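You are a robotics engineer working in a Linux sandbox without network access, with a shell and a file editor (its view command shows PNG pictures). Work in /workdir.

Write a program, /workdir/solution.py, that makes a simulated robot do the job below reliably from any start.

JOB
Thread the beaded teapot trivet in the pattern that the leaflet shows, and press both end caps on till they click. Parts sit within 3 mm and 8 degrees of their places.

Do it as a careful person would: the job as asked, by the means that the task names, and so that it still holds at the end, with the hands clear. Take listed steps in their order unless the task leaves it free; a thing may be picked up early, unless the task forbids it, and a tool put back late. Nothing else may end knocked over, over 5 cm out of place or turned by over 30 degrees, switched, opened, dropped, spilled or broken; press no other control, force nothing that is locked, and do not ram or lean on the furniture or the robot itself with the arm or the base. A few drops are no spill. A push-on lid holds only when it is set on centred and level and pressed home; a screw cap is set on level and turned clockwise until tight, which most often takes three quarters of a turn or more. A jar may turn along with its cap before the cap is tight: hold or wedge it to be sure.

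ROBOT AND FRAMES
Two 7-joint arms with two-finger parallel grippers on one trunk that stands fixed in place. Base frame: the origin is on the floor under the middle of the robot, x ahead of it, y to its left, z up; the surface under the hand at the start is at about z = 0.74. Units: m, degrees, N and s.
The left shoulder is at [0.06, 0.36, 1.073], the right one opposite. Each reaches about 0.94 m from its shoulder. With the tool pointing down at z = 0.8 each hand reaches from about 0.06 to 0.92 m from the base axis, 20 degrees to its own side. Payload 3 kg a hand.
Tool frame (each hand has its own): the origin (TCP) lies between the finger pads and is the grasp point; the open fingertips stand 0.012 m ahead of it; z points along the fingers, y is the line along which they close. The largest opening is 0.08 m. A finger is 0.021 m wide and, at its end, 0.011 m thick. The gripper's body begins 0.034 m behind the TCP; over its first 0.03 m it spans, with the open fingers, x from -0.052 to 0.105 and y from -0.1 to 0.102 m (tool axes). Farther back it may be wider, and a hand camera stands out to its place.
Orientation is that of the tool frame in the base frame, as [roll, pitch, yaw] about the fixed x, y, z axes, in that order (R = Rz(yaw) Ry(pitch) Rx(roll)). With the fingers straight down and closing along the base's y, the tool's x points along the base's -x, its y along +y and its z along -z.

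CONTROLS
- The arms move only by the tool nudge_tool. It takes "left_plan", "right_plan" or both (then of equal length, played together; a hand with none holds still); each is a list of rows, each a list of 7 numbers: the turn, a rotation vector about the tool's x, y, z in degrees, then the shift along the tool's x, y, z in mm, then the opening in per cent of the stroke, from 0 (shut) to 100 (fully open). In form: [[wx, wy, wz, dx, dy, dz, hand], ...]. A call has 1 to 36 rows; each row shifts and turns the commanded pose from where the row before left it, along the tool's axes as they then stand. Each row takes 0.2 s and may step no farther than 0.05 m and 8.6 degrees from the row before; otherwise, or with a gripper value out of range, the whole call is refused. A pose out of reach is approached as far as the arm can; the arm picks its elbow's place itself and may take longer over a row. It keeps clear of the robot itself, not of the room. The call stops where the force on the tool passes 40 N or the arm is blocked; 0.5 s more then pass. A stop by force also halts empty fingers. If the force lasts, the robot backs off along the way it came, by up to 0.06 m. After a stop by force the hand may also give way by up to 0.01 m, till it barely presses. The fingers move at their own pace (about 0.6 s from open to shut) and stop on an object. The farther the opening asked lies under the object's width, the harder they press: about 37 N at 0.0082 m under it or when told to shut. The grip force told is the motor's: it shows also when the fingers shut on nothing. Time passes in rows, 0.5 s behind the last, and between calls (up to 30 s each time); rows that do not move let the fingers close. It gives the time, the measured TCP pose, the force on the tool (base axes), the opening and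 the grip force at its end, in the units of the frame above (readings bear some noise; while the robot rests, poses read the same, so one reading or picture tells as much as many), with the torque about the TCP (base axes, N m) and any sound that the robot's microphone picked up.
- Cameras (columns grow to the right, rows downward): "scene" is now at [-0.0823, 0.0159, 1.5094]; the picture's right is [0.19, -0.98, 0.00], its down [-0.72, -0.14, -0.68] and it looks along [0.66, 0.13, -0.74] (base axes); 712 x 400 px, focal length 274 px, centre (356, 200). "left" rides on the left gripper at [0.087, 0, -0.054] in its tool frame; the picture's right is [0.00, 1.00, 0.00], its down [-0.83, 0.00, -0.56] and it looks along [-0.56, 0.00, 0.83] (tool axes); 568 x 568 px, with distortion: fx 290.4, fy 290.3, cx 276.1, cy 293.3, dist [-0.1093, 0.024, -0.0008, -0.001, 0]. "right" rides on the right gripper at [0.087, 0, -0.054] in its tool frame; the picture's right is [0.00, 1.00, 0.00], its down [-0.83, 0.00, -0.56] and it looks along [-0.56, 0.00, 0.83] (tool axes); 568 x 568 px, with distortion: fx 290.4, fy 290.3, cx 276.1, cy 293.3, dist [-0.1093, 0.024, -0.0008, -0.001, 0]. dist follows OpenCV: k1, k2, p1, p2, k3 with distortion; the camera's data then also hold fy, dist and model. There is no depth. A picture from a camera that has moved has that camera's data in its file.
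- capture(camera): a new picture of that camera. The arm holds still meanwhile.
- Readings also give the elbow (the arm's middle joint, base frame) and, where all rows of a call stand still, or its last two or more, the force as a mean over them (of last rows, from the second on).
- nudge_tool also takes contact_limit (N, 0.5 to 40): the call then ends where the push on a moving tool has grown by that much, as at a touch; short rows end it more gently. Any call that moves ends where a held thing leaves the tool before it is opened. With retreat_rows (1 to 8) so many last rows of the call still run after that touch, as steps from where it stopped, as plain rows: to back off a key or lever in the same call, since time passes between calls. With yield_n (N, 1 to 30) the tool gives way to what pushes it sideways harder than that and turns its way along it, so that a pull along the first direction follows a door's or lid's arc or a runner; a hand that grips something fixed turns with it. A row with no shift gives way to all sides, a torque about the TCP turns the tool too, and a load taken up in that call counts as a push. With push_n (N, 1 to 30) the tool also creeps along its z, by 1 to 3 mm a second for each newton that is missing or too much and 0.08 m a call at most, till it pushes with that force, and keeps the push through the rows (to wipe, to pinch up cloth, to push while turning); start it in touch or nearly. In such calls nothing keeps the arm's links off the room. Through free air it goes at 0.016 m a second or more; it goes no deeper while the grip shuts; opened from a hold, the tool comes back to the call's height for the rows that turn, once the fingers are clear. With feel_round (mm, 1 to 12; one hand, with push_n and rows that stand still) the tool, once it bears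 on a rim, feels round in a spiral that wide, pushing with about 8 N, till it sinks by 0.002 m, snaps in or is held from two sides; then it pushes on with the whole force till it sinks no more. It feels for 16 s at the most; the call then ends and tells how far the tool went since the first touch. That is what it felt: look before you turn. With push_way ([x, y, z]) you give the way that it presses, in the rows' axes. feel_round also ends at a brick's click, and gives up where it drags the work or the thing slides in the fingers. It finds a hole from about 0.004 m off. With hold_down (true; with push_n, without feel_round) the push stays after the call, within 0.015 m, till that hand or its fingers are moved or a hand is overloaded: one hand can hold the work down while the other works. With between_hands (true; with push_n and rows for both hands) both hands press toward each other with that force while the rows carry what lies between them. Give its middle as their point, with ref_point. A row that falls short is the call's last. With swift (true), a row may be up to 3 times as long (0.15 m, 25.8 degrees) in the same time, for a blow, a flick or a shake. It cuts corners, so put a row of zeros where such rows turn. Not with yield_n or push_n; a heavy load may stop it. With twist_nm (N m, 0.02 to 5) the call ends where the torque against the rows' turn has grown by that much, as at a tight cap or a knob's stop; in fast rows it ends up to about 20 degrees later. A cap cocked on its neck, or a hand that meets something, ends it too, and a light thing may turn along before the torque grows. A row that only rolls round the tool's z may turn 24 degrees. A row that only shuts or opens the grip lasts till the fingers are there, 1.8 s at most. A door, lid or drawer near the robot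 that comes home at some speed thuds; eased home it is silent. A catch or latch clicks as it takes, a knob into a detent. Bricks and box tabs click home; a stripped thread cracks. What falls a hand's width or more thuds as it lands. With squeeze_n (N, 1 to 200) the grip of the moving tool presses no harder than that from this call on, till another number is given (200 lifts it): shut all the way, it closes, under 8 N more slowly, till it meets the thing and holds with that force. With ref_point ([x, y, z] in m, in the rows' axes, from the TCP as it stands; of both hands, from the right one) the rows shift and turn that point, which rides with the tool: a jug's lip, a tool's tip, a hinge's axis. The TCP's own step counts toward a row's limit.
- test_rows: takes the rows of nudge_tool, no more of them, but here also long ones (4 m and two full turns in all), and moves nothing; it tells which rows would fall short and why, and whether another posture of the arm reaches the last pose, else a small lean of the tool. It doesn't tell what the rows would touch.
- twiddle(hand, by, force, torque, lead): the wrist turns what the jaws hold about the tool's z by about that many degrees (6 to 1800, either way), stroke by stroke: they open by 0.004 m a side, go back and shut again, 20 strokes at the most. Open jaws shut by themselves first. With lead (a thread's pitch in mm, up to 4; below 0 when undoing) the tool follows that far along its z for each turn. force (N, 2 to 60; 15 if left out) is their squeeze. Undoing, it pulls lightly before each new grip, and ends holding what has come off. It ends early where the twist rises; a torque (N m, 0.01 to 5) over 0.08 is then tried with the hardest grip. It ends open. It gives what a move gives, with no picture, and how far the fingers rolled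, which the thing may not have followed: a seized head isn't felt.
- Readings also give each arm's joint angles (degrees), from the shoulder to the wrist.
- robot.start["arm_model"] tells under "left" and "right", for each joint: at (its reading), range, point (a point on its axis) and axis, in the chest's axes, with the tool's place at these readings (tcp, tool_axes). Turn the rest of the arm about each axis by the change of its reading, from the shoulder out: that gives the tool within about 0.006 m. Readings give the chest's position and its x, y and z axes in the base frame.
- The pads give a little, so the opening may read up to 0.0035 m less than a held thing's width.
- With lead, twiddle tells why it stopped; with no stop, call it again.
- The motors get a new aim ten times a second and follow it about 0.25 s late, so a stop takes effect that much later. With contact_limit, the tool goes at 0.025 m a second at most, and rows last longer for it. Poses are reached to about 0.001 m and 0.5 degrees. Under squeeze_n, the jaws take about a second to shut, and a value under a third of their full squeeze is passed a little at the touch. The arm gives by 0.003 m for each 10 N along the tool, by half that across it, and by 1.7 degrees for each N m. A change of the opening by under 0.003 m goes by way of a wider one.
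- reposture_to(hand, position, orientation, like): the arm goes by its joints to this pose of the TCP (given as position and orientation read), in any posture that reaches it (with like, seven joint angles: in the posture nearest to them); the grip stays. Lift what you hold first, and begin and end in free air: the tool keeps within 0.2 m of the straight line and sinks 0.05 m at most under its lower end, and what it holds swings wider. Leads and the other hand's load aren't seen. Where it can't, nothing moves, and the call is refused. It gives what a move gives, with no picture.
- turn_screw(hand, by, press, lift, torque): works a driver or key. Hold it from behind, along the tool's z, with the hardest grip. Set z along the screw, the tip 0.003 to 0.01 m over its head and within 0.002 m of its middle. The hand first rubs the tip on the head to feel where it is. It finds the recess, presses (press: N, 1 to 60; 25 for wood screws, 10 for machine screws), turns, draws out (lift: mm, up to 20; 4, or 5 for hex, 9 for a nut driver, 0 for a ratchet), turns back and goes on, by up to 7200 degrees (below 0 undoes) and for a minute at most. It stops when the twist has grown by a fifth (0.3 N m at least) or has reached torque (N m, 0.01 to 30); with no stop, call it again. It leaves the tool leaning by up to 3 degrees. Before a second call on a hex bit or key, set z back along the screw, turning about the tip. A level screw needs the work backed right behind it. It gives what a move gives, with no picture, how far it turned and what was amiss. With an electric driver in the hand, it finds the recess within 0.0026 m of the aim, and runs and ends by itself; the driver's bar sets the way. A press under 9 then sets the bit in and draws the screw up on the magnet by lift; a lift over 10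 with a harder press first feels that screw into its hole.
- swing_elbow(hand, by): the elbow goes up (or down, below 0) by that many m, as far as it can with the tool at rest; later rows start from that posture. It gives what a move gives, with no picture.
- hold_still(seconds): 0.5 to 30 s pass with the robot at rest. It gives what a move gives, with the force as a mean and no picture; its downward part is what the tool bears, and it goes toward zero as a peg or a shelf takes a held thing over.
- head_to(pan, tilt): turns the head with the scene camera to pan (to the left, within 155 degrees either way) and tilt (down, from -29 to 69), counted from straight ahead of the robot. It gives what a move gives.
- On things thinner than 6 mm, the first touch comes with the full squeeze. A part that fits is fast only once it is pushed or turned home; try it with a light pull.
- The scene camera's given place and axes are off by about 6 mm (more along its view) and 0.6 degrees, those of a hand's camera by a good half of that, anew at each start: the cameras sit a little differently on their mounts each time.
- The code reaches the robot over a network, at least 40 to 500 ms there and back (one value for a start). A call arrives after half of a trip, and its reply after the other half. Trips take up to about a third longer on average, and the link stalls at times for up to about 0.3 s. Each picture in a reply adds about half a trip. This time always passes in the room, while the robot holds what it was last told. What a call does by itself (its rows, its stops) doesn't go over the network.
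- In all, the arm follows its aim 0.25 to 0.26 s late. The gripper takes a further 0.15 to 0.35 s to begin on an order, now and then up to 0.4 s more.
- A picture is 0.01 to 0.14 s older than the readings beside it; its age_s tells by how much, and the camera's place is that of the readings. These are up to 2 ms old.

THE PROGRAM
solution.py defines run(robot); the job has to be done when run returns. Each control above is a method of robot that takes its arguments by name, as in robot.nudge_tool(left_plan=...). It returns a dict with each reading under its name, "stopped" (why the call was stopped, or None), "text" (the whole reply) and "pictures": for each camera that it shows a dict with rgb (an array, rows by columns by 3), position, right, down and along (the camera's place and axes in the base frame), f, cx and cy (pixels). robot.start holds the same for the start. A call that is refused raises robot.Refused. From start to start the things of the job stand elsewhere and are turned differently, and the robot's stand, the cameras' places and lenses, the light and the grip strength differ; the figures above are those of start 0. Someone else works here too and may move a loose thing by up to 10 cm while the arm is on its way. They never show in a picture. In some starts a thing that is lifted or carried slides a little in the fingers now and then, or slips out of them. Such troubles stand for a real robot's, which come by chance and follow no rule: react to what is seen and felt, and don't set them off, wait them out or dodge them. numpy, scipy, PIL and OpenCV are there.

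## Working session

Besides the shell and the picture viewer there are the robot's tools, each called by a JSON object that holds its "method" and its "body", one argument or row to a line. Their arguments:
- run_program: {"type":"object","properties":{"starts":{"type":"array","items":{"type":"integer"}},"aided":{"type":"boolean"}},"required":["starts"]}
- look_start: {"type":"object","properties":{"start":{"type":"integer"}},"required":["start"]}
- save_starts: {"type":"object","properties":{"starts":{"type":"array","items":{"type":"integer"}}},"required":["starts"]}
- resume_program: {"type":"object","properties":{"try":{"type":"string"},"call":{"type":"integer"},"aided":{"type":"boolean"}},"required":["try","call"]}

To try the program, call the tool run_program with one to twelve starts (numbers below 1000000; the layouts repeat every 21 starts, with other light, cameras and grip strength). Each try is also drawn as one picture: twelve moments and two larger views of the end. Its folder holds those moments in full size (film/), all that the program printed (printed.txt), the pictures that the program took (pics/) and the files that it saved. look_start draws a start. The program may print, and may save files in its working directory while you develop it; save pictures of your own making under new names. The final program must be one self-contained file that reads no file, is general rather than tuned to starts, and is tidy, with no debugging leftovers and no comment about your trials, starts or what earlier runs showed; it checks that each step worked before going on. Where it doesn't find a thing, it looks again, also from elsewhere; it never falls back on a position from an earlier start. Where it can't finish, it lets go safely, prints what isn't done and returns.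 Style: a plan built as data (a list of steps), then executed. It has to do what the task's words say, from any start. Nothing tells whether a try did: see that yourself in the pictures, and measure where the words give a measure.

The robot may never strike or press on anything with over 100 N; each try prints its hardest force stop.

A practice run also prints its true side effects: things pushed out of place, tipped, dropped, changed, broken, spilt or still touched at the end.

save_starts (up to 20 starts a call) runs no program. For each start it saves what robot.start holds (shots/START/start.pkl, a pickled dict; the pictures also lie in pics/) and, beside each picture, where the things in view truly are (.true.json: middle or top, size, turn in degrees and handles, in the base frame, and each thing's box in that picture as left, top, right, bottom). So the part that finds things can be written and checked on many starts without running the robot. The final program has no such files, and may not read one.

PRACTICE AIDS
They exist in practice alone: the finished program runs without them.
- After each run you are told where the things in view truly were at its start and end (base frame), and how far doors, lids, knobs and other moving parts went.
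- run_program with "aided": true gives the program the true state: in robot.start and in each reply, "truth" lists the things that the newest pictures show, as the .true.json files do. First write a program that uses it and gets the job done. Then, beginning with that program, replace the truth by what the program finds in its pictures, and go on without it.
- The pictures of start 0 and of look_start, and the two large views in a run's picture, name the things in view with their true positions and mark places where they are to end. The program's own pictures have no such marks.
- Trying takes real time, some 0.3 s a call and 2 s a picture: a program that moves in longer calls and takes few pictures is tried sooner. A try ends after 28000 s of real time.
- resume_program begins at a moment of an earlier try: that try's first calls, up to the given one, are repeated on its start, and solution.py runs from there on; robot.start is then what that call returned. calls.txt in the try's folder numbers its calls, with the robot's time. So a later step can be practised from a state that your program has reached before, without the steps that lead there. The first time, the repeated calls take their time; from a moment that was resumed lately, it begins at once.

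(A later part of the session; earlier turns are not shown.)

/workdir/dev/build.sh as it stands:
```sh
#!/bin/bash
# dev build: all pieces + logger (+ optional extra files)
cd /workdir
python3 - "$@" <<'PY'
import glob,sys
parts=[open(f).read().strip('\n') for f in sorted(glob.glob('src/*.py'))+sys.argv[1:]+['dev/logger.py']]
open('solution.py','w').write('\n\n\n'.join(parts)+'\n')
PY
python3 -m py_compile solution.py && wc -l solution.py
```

{"method": "run_program", "body": {
  "starts": [77,78,79,80,81,82,84,85,86,87]
}}

```text
start 77: the program ran to its end; ended at 84 s after 33 calls; force stops 0; side effects: none; picture: runs/038_start77/film.png
truly, at the start (base frame, m): large red bead middle [0.602, -0.162, 0.763], turned -56.0 degrees; large cream bead middle [0.807, -0.127, 0.763], turned -134.0 degrees; large cream bead middle [0.719, -0.007, 0.763], turned -112.0 degrees; large red bead middle [0.565, 0.401, 0.763], turned 127.0 degrees; large black bead middle [0.578, -0.262, 0.763], turned 29.0 degrees; large green bead middle [0.515, 0.28, 0.763], turned 130.0 degrees; large green bead middle [0.882, -0.11, 0.752], turned 87.0 degrees; large black bead middle [0.801, 0.047, 0.763], turned 170.0 degrees; large black bead middle [0.608, 0.161, 0.763], turned -99.0 degrees; large green bead middle [0.525, 0.2, 0.763], turned 128.0 degrees; large green bead middle [0.654, 0.454, 0.763], turned -13.0 degrees; large black bead middle [0.673, 0.397, 0.763], turned 91.0 degrees; large red bead middle [0.762, -0.179, 0.763], turned -96.0 degrees; large cream bead middle [0.766, 0.314, 0.763], turned 8.0 degrees; large cream bead middle [0.547, 0.152, 0.763], turned -64.0 degrees; large red bead middle [0.602, 0.026, 0.763], turned 155.0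 degrees
truly, at the end (base frame, m): large red bead middle [0.602, -0.162, 0.763], turned -56.0 degrees; large cream bead middle [0.807, -0.127, 0.763], turned -134.0 degrees; large cream bead middle [0.719, -0.007, 0.763], turned -112.0 degrees; large red bead middle [0.565, 0.401, 0.763], turned 127.0 degrees; large black bead middle [0.578, -0.262, 0.763], turned 29.0 degrees; large green bead middle [0.515, 0.28, 0.763], turned 130.0 degrees; large green bead middle [0.882, -0.11, 0.752], turned 87.0 degrees; large black bead middle [0.801, 0.047, 0.763], turned 170.0 degrees; large black bead middle [0.608, 0.161, 0.763], turned -99.0 degrees; large green bead middle [0.525, 0.2, 0.763], turned 128.0 degrees; large green bead middle [0.654, 0.454, 0.763], turned -13.0 degrees; large black bead middle [0.673, 0.397, 0.763], turned 91.0 degrees; large red bead middle [0.762, -0.179, 0.763], turned -96.0 degrees; large cream bead middle [0.766, 0.314, 0.763], turned 8.0 degrees; large cream bead middle [0.547, 0.152, 0.763], turned -64.0 degrees; large red bead middle [0.602, 0.026, 0.763], turned 155.0 degrees
Traceback (most recent call last):
  File "solution.py", line 2359, in run
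    _run(_PX)
    ~~~~^^^^^
  File "solution.py", line 2320, in run
    trouble = carry_out(job, skill, arguments)
  File "solution.py", line 2306, in carry_out
    skill(*arguments)
    ~~~~~^^^^^^^^^^^^
  File "solution.py", line 1806, in survey
    note_world(self.world)
    ~~~~~~~~~~^^^^^^^^^^^^
  File "solution.py", line 2352, in note_world
    for p in w.parts: note('   ', p.kind.name, p.centre, round(p.trust, 2), p.axes[:, 0] if p.kind.shape == 'bar' else '')
                                                                                            ^^^^^^^^^^^^
AttributeError: 'Kind' object has no attribute 'shape'
calls 33 pics 15 real s 125 cpu 20

start 78: the program ran to its end; ended at 76 s after 33 calls; force stops 0; side effects: none; picture: runs/038_start78/film.png
truly, at the start (base frame, m): large red bead middle [0.579, 0.171, 0.763], turned -135.0 degrees; large cream bead middle [0.538, -0.007, 0.763], turned 65.0 degrees; large cream bead middle [0.665, 0.047, 0.763], turned 128.0 degrees; large red bead middle [0.575, 0.262, 0.763], turned -3.0 degrees; large black bead middle [0.529, -0.123, 0.763], turned -90.0 degrees; large green bead middle [0.632, 0.474, 0.763], turned 89.0 degrees; large green bead middle [0.566, -0.166, 0.763], turned -172.0 degrees; large black bead middle [0.54, 0.087, 0.763], turned -180.0 degrees; large black bead middle [0.678, 0.422, 0.763], turned 150.0 degrees; large green bead middle [0.572, 0.457, 0.763], turned 80.0 degrees; large green bead middle [0.582, 0.218, 0.763], turned -26.0 degrees; large black bead middle [0.618, 0.363, 0.763], turned 135.0 degrees; large red bead middle [0.861, -0.025, 0.763], turned -51.0 degrees; large cream bead middle [0.68, 0.479, 0.763], turned 67.0 degrees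; large cream bead middle [0.77, 0.43, 0.763], turned -29.0 degrees; large red bead middle [0.64, -0.14, 0.763], turned -92.0 degrees
truly, at the end (base frame, m): large red bead middle [0.579, 0.171, 0.763], turned -135.0 degrees; large cream bead middle [0.538, -0.007, 0.763], turned 65.0 degrees; large cream bead middle [0.665, 0.047, 0.763], turned 128.0 degrees; large red bead middle [0.575, 0.262, 0.763], turned -3.0 degrees; large black bead middle [0.529, -0.123, 0.763], turned -90.0 degrees; large green bead middle [0.632, 0.474, 0.763], turned 89.0 degrees; large green bead middle [0.566, -0.166, 0.763], turned -172.0 degrees; large black bead middle [0.54, 0.087, 0.763], turned -180.0 degrees; large black bead middle [0.678, 0.422, 0.763], turned 150.0 degrees; large green bead middle [0.572, 0.457, 0.763], turned 80.0 degrees; large green bead middle [0.582, 0.218, 0.763], turned -26.0 degrees; large black bead middle [0.618, 0.363, 0.763], turned 135.0 degrees; large red bead middle [0.861, -0.025, 0.763], turned -51.0 degrees; large cream bead middle [0.68, 0.479, 0.763], turned 67.0 degrees; large cream bead middle [0.77, 0.43, 0.763], turned -29.0 degrees; large red bead middle [0.64, -0.14, 0.763], turned -92.0 degrees
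Traceback (most recent call last):
  File "solution.py", line 2359, in run
    _run(_PX)
    ~~~~^^^^^
  File "solution.py", line 2320, in run
    trouble = carry_out(job, skill, arguments)
  File "solution.py", line 2306, in carry_out
    skill(*arguments)
    ~~~~~^^^^^^^^^^^^
  File "solution.py", line 1806, in survey
    note_world(self.world)
    ~~~~~~~~~~^^^^^^^^^^^^
  File "solution.py", line 2352, in note_world
    for p in w.parts: note('   ', p.kind.name, p.centre, round(p.trust, 2), p.axes[:, 0] if p.kind.shape == 'bar' else '')
                                                                                            ^^^^^^^^^^^^
AttributeError: 'Kind' object has no attribute 'shape'
calls 33 pics 15 real s 120 cpu 21

start 79: the program ran to its end; ended at 72 s after 32 calls; force stops 0; side effects: none; picture: runs/038_start79/film.png
truly, at the start (base frame, m): large red bead middle [0.561, -0.278, 0.763], turned 40.0 degrees; large cream bead middle [0.695, -0.227, 0.763], turned 25.0 degrees; large cream bead middle [0.469, -0.307, 0.763], turned 107.0 degrees; large red bead middle [0.765, 0.181, 0.763], turned 8.0 degrees; large black bead middle [0.573, -0.093, 0.763], turned -124.0 degrees; large green bead middle [0.625, 0.393, 0.763], turned -87.0 degrees; large green bead middle [0.637, -0.218, 0.763], turned -128.0 degrees; large black bead middle [0.629, -0.269, 0.763], turned -107.0 degrees; large black bead middle [0.486, 0.283, 0.763], turned -165.0 degrees; large green bead middle [0.707, 0.165, 0.763], turned -148.0 degrees; large green bead middle [0.828, 0.121, 0.752], turned 90.0 degrees; large black bead middle [0.519, 0.129, 0.763], turned 80.0 degrees; large red bead middle [0.763, -0.061, 0.763], turned 17.0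 degrees; large cream bead middle [0.613, 0.344, 0.763], turned -116.0 degrees; large cream bead middle [0.695, 0.293, 0.763], turned -112.0 degrees; large red bead middle [0.701, -0.14, 0.763], turned 40.0 degrees
truly, at the end (base frame, m): large red bead middle [0.561, -0.278, 0.763], turned 40.0 degrees; large cream bead middle [0.695, -0.227, 0.763], turned 25.0 degrees; large cream bead middle [0.469, -0.307, 0.763], turned 107.0 degrees; large red bead middle [0.765, 0.181, 0.763], turned 8.0 degrees; large black bead middle [0.573, -0.093, 0.763], turned -124.0 degrees; large green bead middle [0.625, 0.393, 0.763], turned -87.0 degrees; large green bead middle [0.637, -0.218, 0.763], turned -128.0 degrees; large black bead middle [0.629, -0.269, 0.763], turned -107.0 degrees; large black bead middle [0.486, 0.283, 0.763], turned -165.0 degrees; large green bead middle [0.707, 0.165, 0.763], turned -148.0 degrees; large green bead middle [0.828, 0.121, 0.752], turned 90.0 degrees; large black bead middle [0.519, 0.129, 0.763], turned 80.0 degrees; large red bead middle [0.763, -0.061, 0.763], turned 17.0 degrees; large cream bead middle [0.613, 0.344, 0.763], turned -116.0 degrees; large cream bead middle [0.695, 0.293, 0.763], turned -112.0 degrees; large red bead middle [0.701, -0.14, 0.763], turned 40.0 degrees
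Traceback (most recent call last):
  File "solution.py", line 2359, in run
    _run(_PX)
    ~~~~^^^^^
  File "solution.py", line 2320, in run
    trouble = carry_out(job, skill, arguments)
  File "solution.py", line 2306, in carry_out
    skill(*arguments)
    ~~~~~^^^^^^^^^^^^
  File "solution.py", line 1806, in survey
    note_world(self.world)
    ~~~~~~~~~~^^^^^^^^^^^^
  File "solution.py", line 2352, in note_world
    for p in w.parts: note('   ', p.kind.name, p.centre, round(p.trust, 2), p.axes[:, 0] if p.kind.shape == 'bar' else '')
                                                                                            ^^^^^^^^^^^^
AttributeError: 'Kind' object has no attribute 'shape'
calls 32 pics 15 real s 135 cpu 22

start 80: the program ran to its end; ended at 82 s after 33 calls; force stops 0; side effects: none; picture: runs/038_start80/film.png
truly, at the start (base frame, m): large red bead middle [0.646, -0.224, 0.763], turned -139.0 degrees; large cream bead middle [0.804, -0.015, 0.763], turned -152.0 degrees; large cream bead middle [0.717, -0.26, 0.763], turned -110.0 degrees; large red bead middle [0.821, 0.315, 0.763], turned -65.0 degrees; large black bead middle [0.58, -0.246, 0.763], turned -1.0 degrees; large green bead middle [0.56, 0.387, 0.763], turned -165.0 degrees; large green bead middle [0.662, -0.172, 0.763], turned 75.0 degrees; large black bead middle [0.715, -0.188, 0.763], turned 57.0 degrees; large black bead middle [0.662, 0.232, 0.763], turned -140.0 degrees; large green bead middle [0.815, 0.39, 0.763], turned -154.0 degrees; large green bead middle [0.631, 0.41, 0.763], turned -155.0 degrees; large black bead middle [0.708, 0.464, 0.763], turned 175.0 degrees; large red bead middle [0.805, 0.072, 0.763], turned -37.0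 degrees; large cream bead middle [0.601, 0.281, 0.763], turned 18.0 degrees; large cream bead middle [0.757, 0.417, 0.763], turned 35.0 degrees; large red bead middle [0.895, -0.065, 0.763], turned -121.0 degrees
truly, at the end (base frame, m): large red bead middle [0.646, -0.224, 0.763], turned -139.0 degrees; large cream bead middle [0.804, -0.015, 0.763], turned -152.0 degrees; large cream bead middle [0.717, -0.26, 0.763], turned -110.0 degrees; large red bead middle [0.821, 0.315, 0.763], turned -65.0 degrees; large black bead middle [0.58, -0.246, 0.763], turned -1.0 degrees; large green bead middle [0.56, 0.387, 0.763], turned -165.0 degrees; large green bead middle [0.662, -0.172, 0.763], turned 75.0 degrees; large black bead middle [0.715, -0.188, 0.763], turned 57.0 degrees; large black bead middle [0.662, 0.232, 0.763], turned -140.0 degrees; large green bead middle [0.815, 0.39, 0.763], turned -154.0 degrees; large green bead middle [0.631, 0.41, 0.763], turned -155.0 degrees; large black bead middle [0.708, 0.464, 0.763], turned 175.0 degrees; large red bead middle [0.805, 0.072, 0.763], turned -37.0 degrees; large cream bead middle [0.601, 0.281, 0.763], turned 18.0 degrees; large cream bead middle [0.757, 0.417, 0.763], turned 35.0 degrees; large red bead middle [0.895, -0.065, 0.763], turned -121.0 degrees
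Traceback (most recent call last):
  File "solution.py", line 2359, in run
    _run(_PX)
    ~~~~^^^^^
  File "solution.py", line 2320, in run
    trouble = carry_out(job, skill, arguments)
  File "solution.py", line 2306, in carry_out
    skill(*arguments)
    ~~~~~^^^^^^^^^^^^
  File "solution.py", line 1806, in survey
    note_world(self.world)
    ~~~~~~~~~~^^^^^^^^^^^^
  File "solution.py", line 2352, in note_world
    for p in w.parts: note('   ', p.kind.name, p.centre, round(p.trust, 2), p.axes[:, 0] if p.kind.shape == 'bar' else '')
                                                                                            ^^^^^^^^^^^^
AttributeError: 'Kind' object has no attribute 'shape'
calls 33 pics 15 real s 131 cpu 20

start 81: the program ran to its end; ended at 74 s after 33 calls; force stops 0; side effects: none; picture: runs/038_start81/film.png
truly, at the start (base frame, m): large red bead middle [0.881, 0.087, 0.752], turned 93.0 degrees; large cream bead middle [0.682, 0.089, 0.763], turned 63.0 degrees; large cream bead middle [0.585, 0.164, 0.763], turned -74.0 degrees; large red bead middle [0.594, 0.427, 0.763], turned -157.0 degrees; large black bead middle [0.765, 0.117, 0.763], turned -12.0 degrees; large green bead middle [0.594, 0.545, 0.763], turned 128.0 degrees; large green bead middle [0.645, -0.002, 0.763], turned 56.0 degrees; large black bead middle [0.557, 0.002, 0.763], turned -4.0 degrees; large black bead middle [0.712, 0.465, 0.763], turned -15.0 degrees; large green bead middle [0.659, 0.431, 0.763], turned -145.0 degrees; large green bead middle [0.532, 0.279, 0.763], turned 133.0 degrees; large black bead middle [0.854, 0.364, 0.763], turned 172.0 degrees; large red bead middle [0.527, -0.167, 0.763], turned 158.0 degrees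; large cream bead middle [0.782, 0.437, 0.763], turned 38.0 degrees; large cream bead middle [0.507, 0.411, 0.763], turned 67.0 degrees; large red bead middle [0.543, 0.118, 0.763], turned 10.0 degrees
truly, at the end (base frame, m): large red bead middle [0.881, 0.087, 0.752], turned 93.0 degrees; large cream bead middle [0.682, 0.089, 0.763], turned 63.0 degrees; large cream bead middle [0.585, 0.164, 0.763], turned -74.0 degrees; large red bead middle [0.594, 0.427, 0.763], turned -157.0 degrees; large black bead middle [0.765, 0.117, 0.763], turned -12.0 degrees; large green bead middle [0.594, 0.545, 0.763], turned 128.0 degrees; large green bead middle [0.645, -0.002, 0.763], turned 56.0 degrees; large black bead middle [0.557, 0.002, 0.763], turned -4.0 degrees; large black bead middle [0.712, 0.465, 0.763], turned -15.0 degrees; large green bead middle [0.659, 0.431, 0.763], turned -145.0 degrees; large green bead middle [0.532, 0.279, 0.763], turned 133.0 degrees; large red bead middle [0.527, -0.167, 0.763], turned 158.0 degrees; large cream bead middle [0.782, 0.437, 0.763], turned 38.0 degrees; large cream bead middle [0.507, 0.411, 0.763], turned 67.0 degrees; large red bead middle [0.543, 0.118, 0.763], turned 10.0 degrees; thin pale bar middle [0.767, -0.041, 0.757], turned 158.0 degrees
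Traceback (most recent call last):
  File "solution.py", line 2359, in run
    _run(_PX)
    ~~~~^^^^^
  File "solution.py", line 2320, in run
    trouble = carry_out(job, skill, arguments)
  File "solution.py", line 2306, in carry_out
    skill(*arguments)
    ~~~~~^^^^^^^^^^^^
  File "solution.py", line 1806, in survey
    note_world(self.world)
    ~~~~~~~~~~^^^^^^^^^^^^
  File "solution.py", line 2352, in note_world
    for p in w.parts: note('   ', p.kind.name, p.centre, round(p.trust, 2), p.axes[:, 0] if p.kind.shape == 'bar' else '')
                                                                                            ^^^^^^^^^^^^
AttributeError: 'Kind' object has no attribute 'shape'
calls 33 pics 15 real s 138 cpu 23

start 82: the program ran to its end; ended at 72 s after 32 calls; force stops 0; side effects: none; picture: runs/038_start82/film.png
truly, at the start (base frame, m): large red bead middle [0.678, -0.053, 0.763], turned 34.0 degrees; large cream bead middle [0.52, -0.31, 0.763], turned 70.0 degrees; large cream bead middle [0.724, -0.228, 0.763], turned -96.0 degrees; large red bead middle [0.533, 0.417, 0.763], turned 109.0 degrees; large black bead middle [0.667, -0.289, 0.763], turned -60.0 degrees; large green bead middle [0.635, 0.268, 0.763], turned -141.0 degrees; large green bead middle [0.832, -0.054, 0.763], turned -15.0 degrees; large black bead middle [0.678, -0.136, 0.763], turned -147.0 degrees; large black bead middle [0.836, 0.152, 0.763], turned -37.0 degrees; large green bead middle [0.623, 0.378, 0.763], turned 97.0 degrees; large green bead middle [0.806, 0.199, 0.763], turned -10.0 degrees; large black bead middle [0.731, 0.337, 0.763], turned -67.0 degrees; large red bead middle [0.769, -0.043, 0.763], turned -84.0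 degrees; large cream bead middle [0.738, 0.125, 0.763], turned 48.0 degrees; large cream bead middle [0.819, 0.091, 0.763], turned 96.0 degrees; large red bead middle [0.513, -0.167, 0.763], turned -125.0 degrees
truly, at the end (base frame, m): large red bead middle [0.678, -0.053, 0.763], turned 34.0 degrees; large cream bead middle [0.52, -0.31, 0.763], turned 70.0 degrees; large cream bead middle [0.724, -0.228, 0.763], turned -96.0 degrees; large red bead middle [0.533, 0.417, 0.763], turned 109.0 degrees; large black bead middle [0.667, -0.289, 0.763], turned -60.0 degrees; large green bead middle [0.635, 0.268, 0.763], turned -141.0 degrees; large green bead middle [0.832, -0.054, 0.763], turned -15.0 degrees; large black bead middle [0.678, -0.136, 0.763], turned -147.0 degrees; large black bead middle [0.836, 0.152, 0.763], turned -37.0 degrees; large green bead middle [0.623, 0.378, 0.763], turned 97.0 degrees; large green bead middle [0.806, 0.199, 0.763], turned -10.0 degrees; large black bead middle [0.731, 0.337, 0.763], turned -67.0 degrees; large red bead middle [0.769, -0.043, 0.763], turned -84.0 degrees; large cream bead middle [0.738, 0.125, 0.763], turned 48.0 degrees; large cream bead middle [0.819, 0.091, 0.763], turned 96.0 degrees; large red bead middle [0.513, -0.167, 0.763], turned -125.0 degrees
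Traceback (most recent call last):
  File "solution.py", line 2359, in run
    _run(_PX)
    ~~~~^^^^^
  File "solution.py", line 2320, in run
    trouble = carry_out(job, skill, arguments)
  File "solution.py", line 2306, in carry_out
    skill(*arguments)
    ~~~~~^^^^^^^^^^^^
  File "solution.py", line 1806, in survey
    note_world(self.world)
    ~~~~~~~~~~^^^^^^^^^^^^
  File "solution.py", line 2352, in note_world
    for p in w.parts: note('   ', p.kind.name, p.centre, round(p.trust, 2), p.axes[:, 0] if p.kind.shape == 'bar' else '')
                                                                                            ^^^^^^^^^^^^
AttributeError: 'Kind' object has no attribute 'shape'
calls 32 pics 15 real s 129 cpu 22

start 84: the program ran to its end; ended at 72 s after 33 calls; force stops 0; side effects: none; picture: runs/038_start84/film.png
truly, at the start (base frame, m): large red bead middle [0.803, -0.02, 0.763], turned 3.0 degrees; large cream bead middle [0.822, -0.098, 0.763], turned 24.0 degrees; large cream bead middle [0.725, -0.019, 0.763], turned 94.0 degrees; large red bead middle [0.55, 0.198, 0.763], turned -131.0 degrees; large black bead middle [0.549, -0.025, 0.763], turned -174.0 degrees; large green bead middle [0.547, 0.121, 0.763], turned 129.0 degrees; large green bead middle [0.702, -0.077, 0.763], turned 80.0 degrees; large black bead middle [0.552, -0.157, 0.763], turned -24.0 degrees; large black bead middle [0.654, 0.459, 0.763], turned 112.0 degrees; large green bead middle [0.857, 0.312, 0.763], turned -44.0 degrees; large green bead middle [0.626, 0.509, 0.763], turned 163.0 degrees; large black bead middle [0.673, 0.387, 0.763], turned 71.0 degrees; large red bead middle [0.552, -0.073, 0.763], turned -139.0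 degrees; large cream bead middle [0.522, 0.265, 0.763], turned -96.0 degrees; large cream bead middle [0.551, 0.393, 0.763], turned 155.0 degrees; large red bead middle [0.759, -0.114, 0.763], turned 21.0 degrees
truly, at the end (base frame, m): large red bead middle [0.803, -0.02, 0.763], turned 3.0 degrees; large cream bead middle [0.822, -0.098, 0.763], turned 24.0 degrees; large cream bead middle [0.725, -0.019, 0.763], turned 94.0 degrees; large red bead middle [0.55, 0.198, 0.763], turned -131.0 degrees; large black bead middle [0.549, -0.025, 0.763], turned -174.0 degrees; large green bead middle [0.547, 0.121, 0.763], turned 129.0 degrees; large green bead middle [0.702, -0.077, 0.763], turned 80.0 degrees; large black bead middle [0.552, -0.157, 0.763], turned -24.0 degrees; large red bead middle [0.552, -0.073, 0.763], turned -139.0 degrees; large cream bead middle [0.522, 0.265, 0.763], turned -96.0 degrees; large cream bead middle [0.551, 0.393, 0.763], turned 155.0 degrees; large red bead middle [0.759, -0.114, 0.763], turned 21.0 degrees; thin pale bar middle [0.704, 0.184, 0.757], turned -90.0 degrees; thick dark bar middle [0.773, 0.447, 0.76], turned 56.0 degrees; wooden end cap middle [0.641, -0.195, 0.761], turned -71.0 degrees; trivet frame middle [0.655, 0.155, 0.824], turned -90.0 degrees
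Traceback (most recent call last):
  File "solution.py", line 2359, in run
    _run(_PX)
    ~~~~^^^^^
  File "solution.py", line 2320, in run
    trouble = carry_out(job, skill, arguments)
  File "solution.py", line 2306, in carry_out
    skill(*arguments)
    ~~~~~^^^^^^^^^^^^
  File "solution.py", line 1806, in survey
    note_world(self.world)
    ~~~~~~~~~~^^^^^^^^^^^^
  File "solution.py", line 2352, in note_world
    for p in w.parts: note('   ', p.kind.name, p.centre, round(p.trust, 2), p.axes[:, 0] if p.kind.shape == 'bar' else '')
                                                                                            ^^^^^^^^^^^^
AttributeError: 'Kind' object has no attribute 'shape'
calls 33 pics 15 real s 122 cpu 22

start 85: the program ran to its end; ended at 73 s after 33 calls; force stops 0; side effects: none; picture: runs/038_start85/film.png
truly, at the start (base frame, m): large red bead middle [0.781, -0.02, 0.763], turned 13.0 degrees; large cream bead middle [0.557, -0.092, 0.763], turned -4.0 degrees; large cream bead middle [0.689, 0.006, 0.763], turned 106.0 degrees; large red bead middle [0.657, 0.475, 0.763], turned 93.0 degrees; large black bead middle [0.702, -0.053, 0.763], turned -63.0 degrees; large green bead middle [0.731, 0.357, 0.763], turned 81.0 degrees; large green bead middle [0.562, -0.202, 0.763], turned -157.0 degrees; large black bead middle [0.647, 0.08, 0.763], turned 21.0 degrees; large black bead middle [0.615, 0.189, 0.763], turned 117.0 degrees; large green bead middle [0.605, 0.514, 0.763], turned -118.0 degrees; large green bead middle [0.599, 0.307, 0.763], turned 116.0 degrees; large black bead middle [0.721, 0.508, 0.763], turned -28.0 degrees; large red bead middle [0.682, -0.204, 0.763], turned -149.0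 degrees; large cream bead middle [0.888, 0.354, 0.763], turned -176.0 degrees; large cream bead middle [0.753, 0.424, 0.763], turned -12.0 degrees; large red bead middle [0.775, -0.107, 0.763], turned 124.0 degrees
truly, at the end (base frame, m): large red bead middle [0.781, -0.02, 0.763], turned 13.0 degrees; large cream bead middle [0.557, -0.092, 0.763], turned -4.0 degrees; large cream bead middle [0.689, 0.006, 0.763], turned 106.0 degrees; large red bead middle [0.657, 0.475, 0.763], turned 93.0 degrees; large black bead middle [0.702, -0.053, 0.763], turned -63.0 degrees; large green bead middle [0.562, -0.202, 0.763], turned -157.0 degrees; large black bead middle [0.647, 0.08, 0.763], turned 21.0 degrees; large black bead middle [0.615, 0.189, 0.763], turned 117.0 degrees; large green bead middle [0.605, 0.514, 0.763], turned -118.0 degrees; large green bead middle [0.599, 0.307, 0.763], turned 116.0 degrees; large black bead middle [0.721, 0.508, 0.763], turned -28.0 degrees; large red bead middle [0.682, -0.204, 0.763], turned -149.0 degrees; large red bead middle [0.775, -0.107, 0.763], turned 124.0 degrees; thin pale bar middle [0.909, 0.167, 0.757], turned -83.0 degrees; thick dark bar middle [0.825, 0.212, 0.76], turned -114.0 degrees; wooden end cap middle [0.751, 0.177, 0.761], turned 14.0 degrees
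Traceback (most recent call last):
  File "solution.py", line 2359, in run
    _run(_PX)
    ~~~~^^^^^
  File "solution.py", line 2320, in run
    trouble = carry_out(job, skill, arguments)
  File "solution.py", line 2306, in carry_out
    skill(*arguments)
    ~~~~~^^^^^^^^^^^^
  File "solution.py", line 1806, in survey
    note_world(self.world)
    ~~~~~~~~~~^^^^^^^^^^^^
  File "solution.py", line 2352, in note_world
    for p in w.parts: note('   ', p.kind.name, p.centre, round(p.trust, 2), p.axes[:, 0] if p.kind.shape == 'bar' else '')
                                                                                            ^^^^^^^^^^^^
AttributeError: 'Kind' object has no attribute 'shape'
calls 33 pics 15 real s 121 cpu 19

start 86: the program ran to its end; ended at 75 s after 33 calls; force stops 0; side effects: none; picture: runs/038_start86/film.png
truly, at the start (base frame, m): large red bead middle [0.577, -0.172, 0.763], turned -63.0 degrees; large cream bead middle [0.527, 0.092, 0.763], turned -89.0 degrees; large cream bead middle [0.756, 0.025, 0.763], turned 140.0 degrees; large red bead middle [0.728, 0.422, 0.763], turned 23.0 degrees; large black bead middle [0.689, -0.174, 0.763], turned -160.0 degrees; large green bead middle [0.789, 0.423, 0.763], turned -15.0 degrees; large green bead middle [0.721, -0.125, 0.763], turned -18.0 degrees; large black bead middle [0.558, -0.086, 0.763], turned 84.0 degrees; large black bead middle [0.662, 0.485, 0.763], turned 16.0 degrees; large green bead middle [0.668, 0.315, 0.763], turned 85.0 degrees; large green bead middle [0.702, 0.223, 0.763], turned 125.0 degrees; large black bead middle [0.65, 0.271, 0.763], turned -25.0 degrees; large red bead middle [0.795, -0.07, 0.763], turned 93.0 degrees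; large cream bead middle [0.528, 0.336, 0.763], turned -96.0 degrees; large cream bead middle [0.735, 0.279, 0.763], turned 157.0 degrees; large red bead middle [0.61, -0.09, 0.763], turned -83.0 degrees
truly, at the end (base frame, m): large red bead middle [0.577, -0.172, 0.763], turned -63.0 degrees; large cream bead middle [0.527, 0.092, 0.763], turned -89.0 degrees; large cream bead middle [0.756, 0.025, 0.763], turned 140.0 degrees; large black bead middle [0.689, -0.174, 0.763], turned -160.0 degrees; large green bead middle [0.721, -0.125, 0.763], turned -18.0 degrees; large black bead middle [0.558, -0.086, 0.763], turned 84.0 degrees; large green bead middle [0.668, 0.315, 0.763], turned 85.0 degrees; large green bead middle [0.702, 0.223, 0.763], turned 125.0 degrees; large black bead middle [0.65, 0.271, 0.763], turned -25.0 degrees; large red bead middle [0.795, -0.07, 0.763], turned 93.0 degrees; large cream bead middle [0.528, 0.336, 0.763], turned -96.0 degrees; large cream bead middle [0.735, 0.279, 0.763], turned 157.0 degrees; large red bead middle [0.61, -0.09, 0.763], turned -83.0 degrees; thin pale bar middle [0.75, 0.155, 0.757], turned -90.0 degrees; thick dark bar middle [0.844, 0.155, 0.76], turned -94.0 degrees; wooden end cap middle [0.768, -0.124, 0.761], turned -141.0 degrees
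Traceback (most recent call last):
  File "solution.py", line 2359, in run
    _run(_PX)
    ~~~~^^^^^
  File "solution.py", line 2320, in run
    trouble = carry_out(job, skill, arguments)
  File "solution.py", line 2306, in carry_out
    skill(*arguments)
    ~~~~~^^^^^^^^^^^^
  File "solution.py", line 1806, in survey
    note_world(self.world)
    ~~~~~~~~~~^^^^^^^^^^^^
  File "solution.py", line 2352, in note_world
    for p in w.parts: note('   ', p.kind.name, p.centre, round(p.trust, 2), p.axes[:, 0] if p.kind.shape == 'bar' else '')
                                                                                            ^^^^^^^^^^^^
AttributeError: 'Kind' object has no attribute 'shape'
calls 33 pics 15 real s 123 cpu 19

start 87: the program ran to its end; ended at 77 s after 32 calls; force stops 0; side effects: none; picture: runs/038_start87/film.png
truly, at the start (base frame, m): large red bead middle [0.656, -0.187, 0.763], turned 65.0 degrees; large cream bead middle [0.679, -0.323, 0.763], turned 42.0 degrees; large cream bead middle [0.749, -0.234, 0.763], turned 28.0 degrees; large red bead middle [0.787, 0.206, 0.763], turned -103.0 degrees; large black bead middle [0.839, -0.214, 0.763], turned 75.0 degrees; large green bead middle [0.665, 0.329, 0.763], turned 107.0 degrees; large green bead middle [0.65, -0.27, 0.763], turned 21.0 degrees; large black bead middle [0.531, -0.27, 0.763], turned -180.0 degrees; large black bead middle [0.562, 0.315, 0.763], turned -16.0 degrees; large green bead middle [0.715, 0.301, 0.763], turned -52.0 degrees; large green bead middle [0.659, 0.38, 0.763], turned -89.0 degrees; large black bead middle [0.786, 0.11, 0.763], turned 12.0 degrees; large red bead middle [0.764, -0.28, 0.763], turned -106.0 degrees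; large cream bead middle [0.512, 0.278, 0.763], turned -116.0 degrees; large cream bead middle [0.698, 0.094, 0.763], turned -30.0 degrees; large red bead middle [0.536, -0.196, 0.763], turned 150.0 degrees
truly, at the end (base frame, m): large red bead middle [0.656, -0.187, 0.763], turned 65.0 degrees; large cream bead middle [0.679, -0.323, 0.763], turned 42.0 degrees; large cream bead middle [0.749, -0.234, 0.763], turned 28.0 degrees; large red bead middle [0.787, 0.206, 0.763], turned -103.0 degrees; large black bead middle [0.839, -0.214, 0.763], turned 75.0 degrees; large green bead middle [0.65, -0.27, 0.763], turned 21.0 degrees; large black bead middle [0.531, -0.27, 0.763], turned -180.0 degrees; large black bead middle [0.562, 0.315, 0.763], turned -16.0 degrees; large green bead middle [0.659, 0.38, 0.763], turned -89.0 degrees; large black bead middle [0.786, 0.11, 0.763], turned 12.0 degrees; large red bead middle [0.764, -0.28, 0.763], turned -106.0 degrees; large cream bead middle [0.512, 0.278, 0.763], turned -116.0 degrees; large cream bead middle [0.698, 0.094, 0.763], turned -30.0 degrees; large red bead middle [0.536, -0.196, 0.763], turned 150.0 degrees; thin pale bar middle [0.781, -0.09, 0.757], turned -122.0 degrees; thick dark bar middle [0.877, -0.035, 0.753], turned 90.0 degrees
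Traceback (most recent call last):
  File "solution.py", line 2359, in run
    _run(_PX)
    ~~~~^^^^^
  File "solution.py", line 2320, in run
    trouble = carry_out(job, skill, arguments)
  File "solution.py", line 2306, in carry_out
    skill(*arguments)
    ~~~~~^^^^^^^^^^^^
  File "solution.py", line 1806, in survey
    note_world(self.world)
    ~~~~~~~~~~^^^^^^^^^^^^
  File "solution.py", line 2352, in note_world
    for p in w.parts: note('   ', p.kind.name, p.centre, round(p.trust, 2), p.axes[:, 0] if p.kind.shape == 'bar' else '')
                                                                                            ^^^^^^^^^^^^
AttributeError: 'Kind' object has no attribute 'shape'
calls 32 pics 15 real s 121 cpu 21
```

```bash
cd /workdir; sed -i "s/p.kind.shape == 'bar'/p.kind.is_bar/" dev/logger.py; dev/build.sh; grep -n "kind\.shape\|\]\.shape" solution.py; grep -n "note(" solution.py | cut -c1-210 | grep -v "def note"; rm -rf runs/038*
```

```text
2364 solution.py
558:    note('frame', guess + fit, len(weight), np.mean(weight > 0.5), np.median(np.abs(found - slopes @ fit)))
629:    note('tipped', kind.name, score, centre, way)
823:        note('push', force, self.reply.get("heard"), self.reading('contact_force'), self.reading('position'), self.reply['stopped'])
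835:            note('elbow', self.name, self.reading("joint angles"))
856:            note('centred', self.name, self.reading("joint angles"), np.subtract(self.reading('position'), self.pose[:3]) * 1000)
890:            note('line up', miss * 1000)
997:            note('axis', self.kind.name, axis, round(score, 2), len(views))
1001:            note('axis', self.kind.name, axis, round(score, 2), len(views))
1794:            note('mount', arm.name, mount * 1000, len(sightings))
1870:            note('inspected', part.kind.name, part.centre, part.axes[:, 2], part.tilt, part.trust)
1875:        note('search', kind.name)
1911:            note('held bar', held.centre * 1000, (view.to_tool(centre) - held.centre) * 1000, len(holes), angle_between(axes[:, 2], UP), axes[:, 0])
1924:            note('held', held.kind.name, held.centre * 1000, 'miss', round(sighting.miss(centre) * 1000, 2), np.array([sighting.distance / distance, sighting.support, blob_score(view, held.kind, sighting.p
1934:        note('seat', step, (sighting.point - part.centre) * 1000, round(sighting.miss(part.centre) * 1000, 2), sighting.support, blob_score(view, part.kind, part.centre))
1947:            note('bar ends', heights)
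1990:        note('pick', part.kind.name, part.centre, arm.name, grip.pose, grip.opening, round(grip.cost, 2), grip.hover, 'err', arm.error * 1000)
1998:        note('gap', arm.gap)
2040:            note('spot', spot.pose, round(spot.cost, 2))
2050:        note('down', (arm.true_place() - spot.pose[:3]) * 1000, arm.reply['stopped'], arm.reading('contact_force'))
2061:        note('push', bar.kind.name, bar.centre, bar.axes[:, 0], arm.name, start.pose, start.cost, shift)
2073:        note('pushed', arm.true_place() - start.pose[:3], arm.reply['stopped'])
2077:        note('now', [(p.centre, p.axes[:, 0]) for p in world.parts if p.kind is bar.kind], moved.centre, moved.axes[:, 0])
2105:        note('rake', part.kind.name, part.centre, start, end, sweep.pose, sweep.cost, self.held.centre)
2111:        note('raked', arm.true_place() - sweep.pose[:3], arm.reply['stopped'], arm.reading('contact_force'))
2208:        note('thread', step, round(entered * 1000, 1), arm.reply['stopped'], arm.reading('contact_force'))
2222:        note('ease', heights, touch.arm.name, touch.pose, touch.cost)
2229:        note('eased', (arm.true_place() - touch.pose[:3]) * 1000, arm.reply['stopped'])
2257:        note('touch', (arm.true_place() - over[:3]) * 1000, arm.reading('contact_force'))
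2309:            note(_tb.format_exc()[:3000 * isinstance(problem, ValueError)])
2311:            note('TROUBLE', problem, job.arm.pose); note('T', show=(job.world.done, str(problem)[:70]))
2351:    note('WORLD', w.board, w.frame)
2352:    for p in w.parts: note('   ', p.kind.name, p.centre, round(p.trust, 2), p.axes[:, 0] if p.kind.is_bar else '')
2361:        _tb.print_exc(); note(_tb.format_exc())
```

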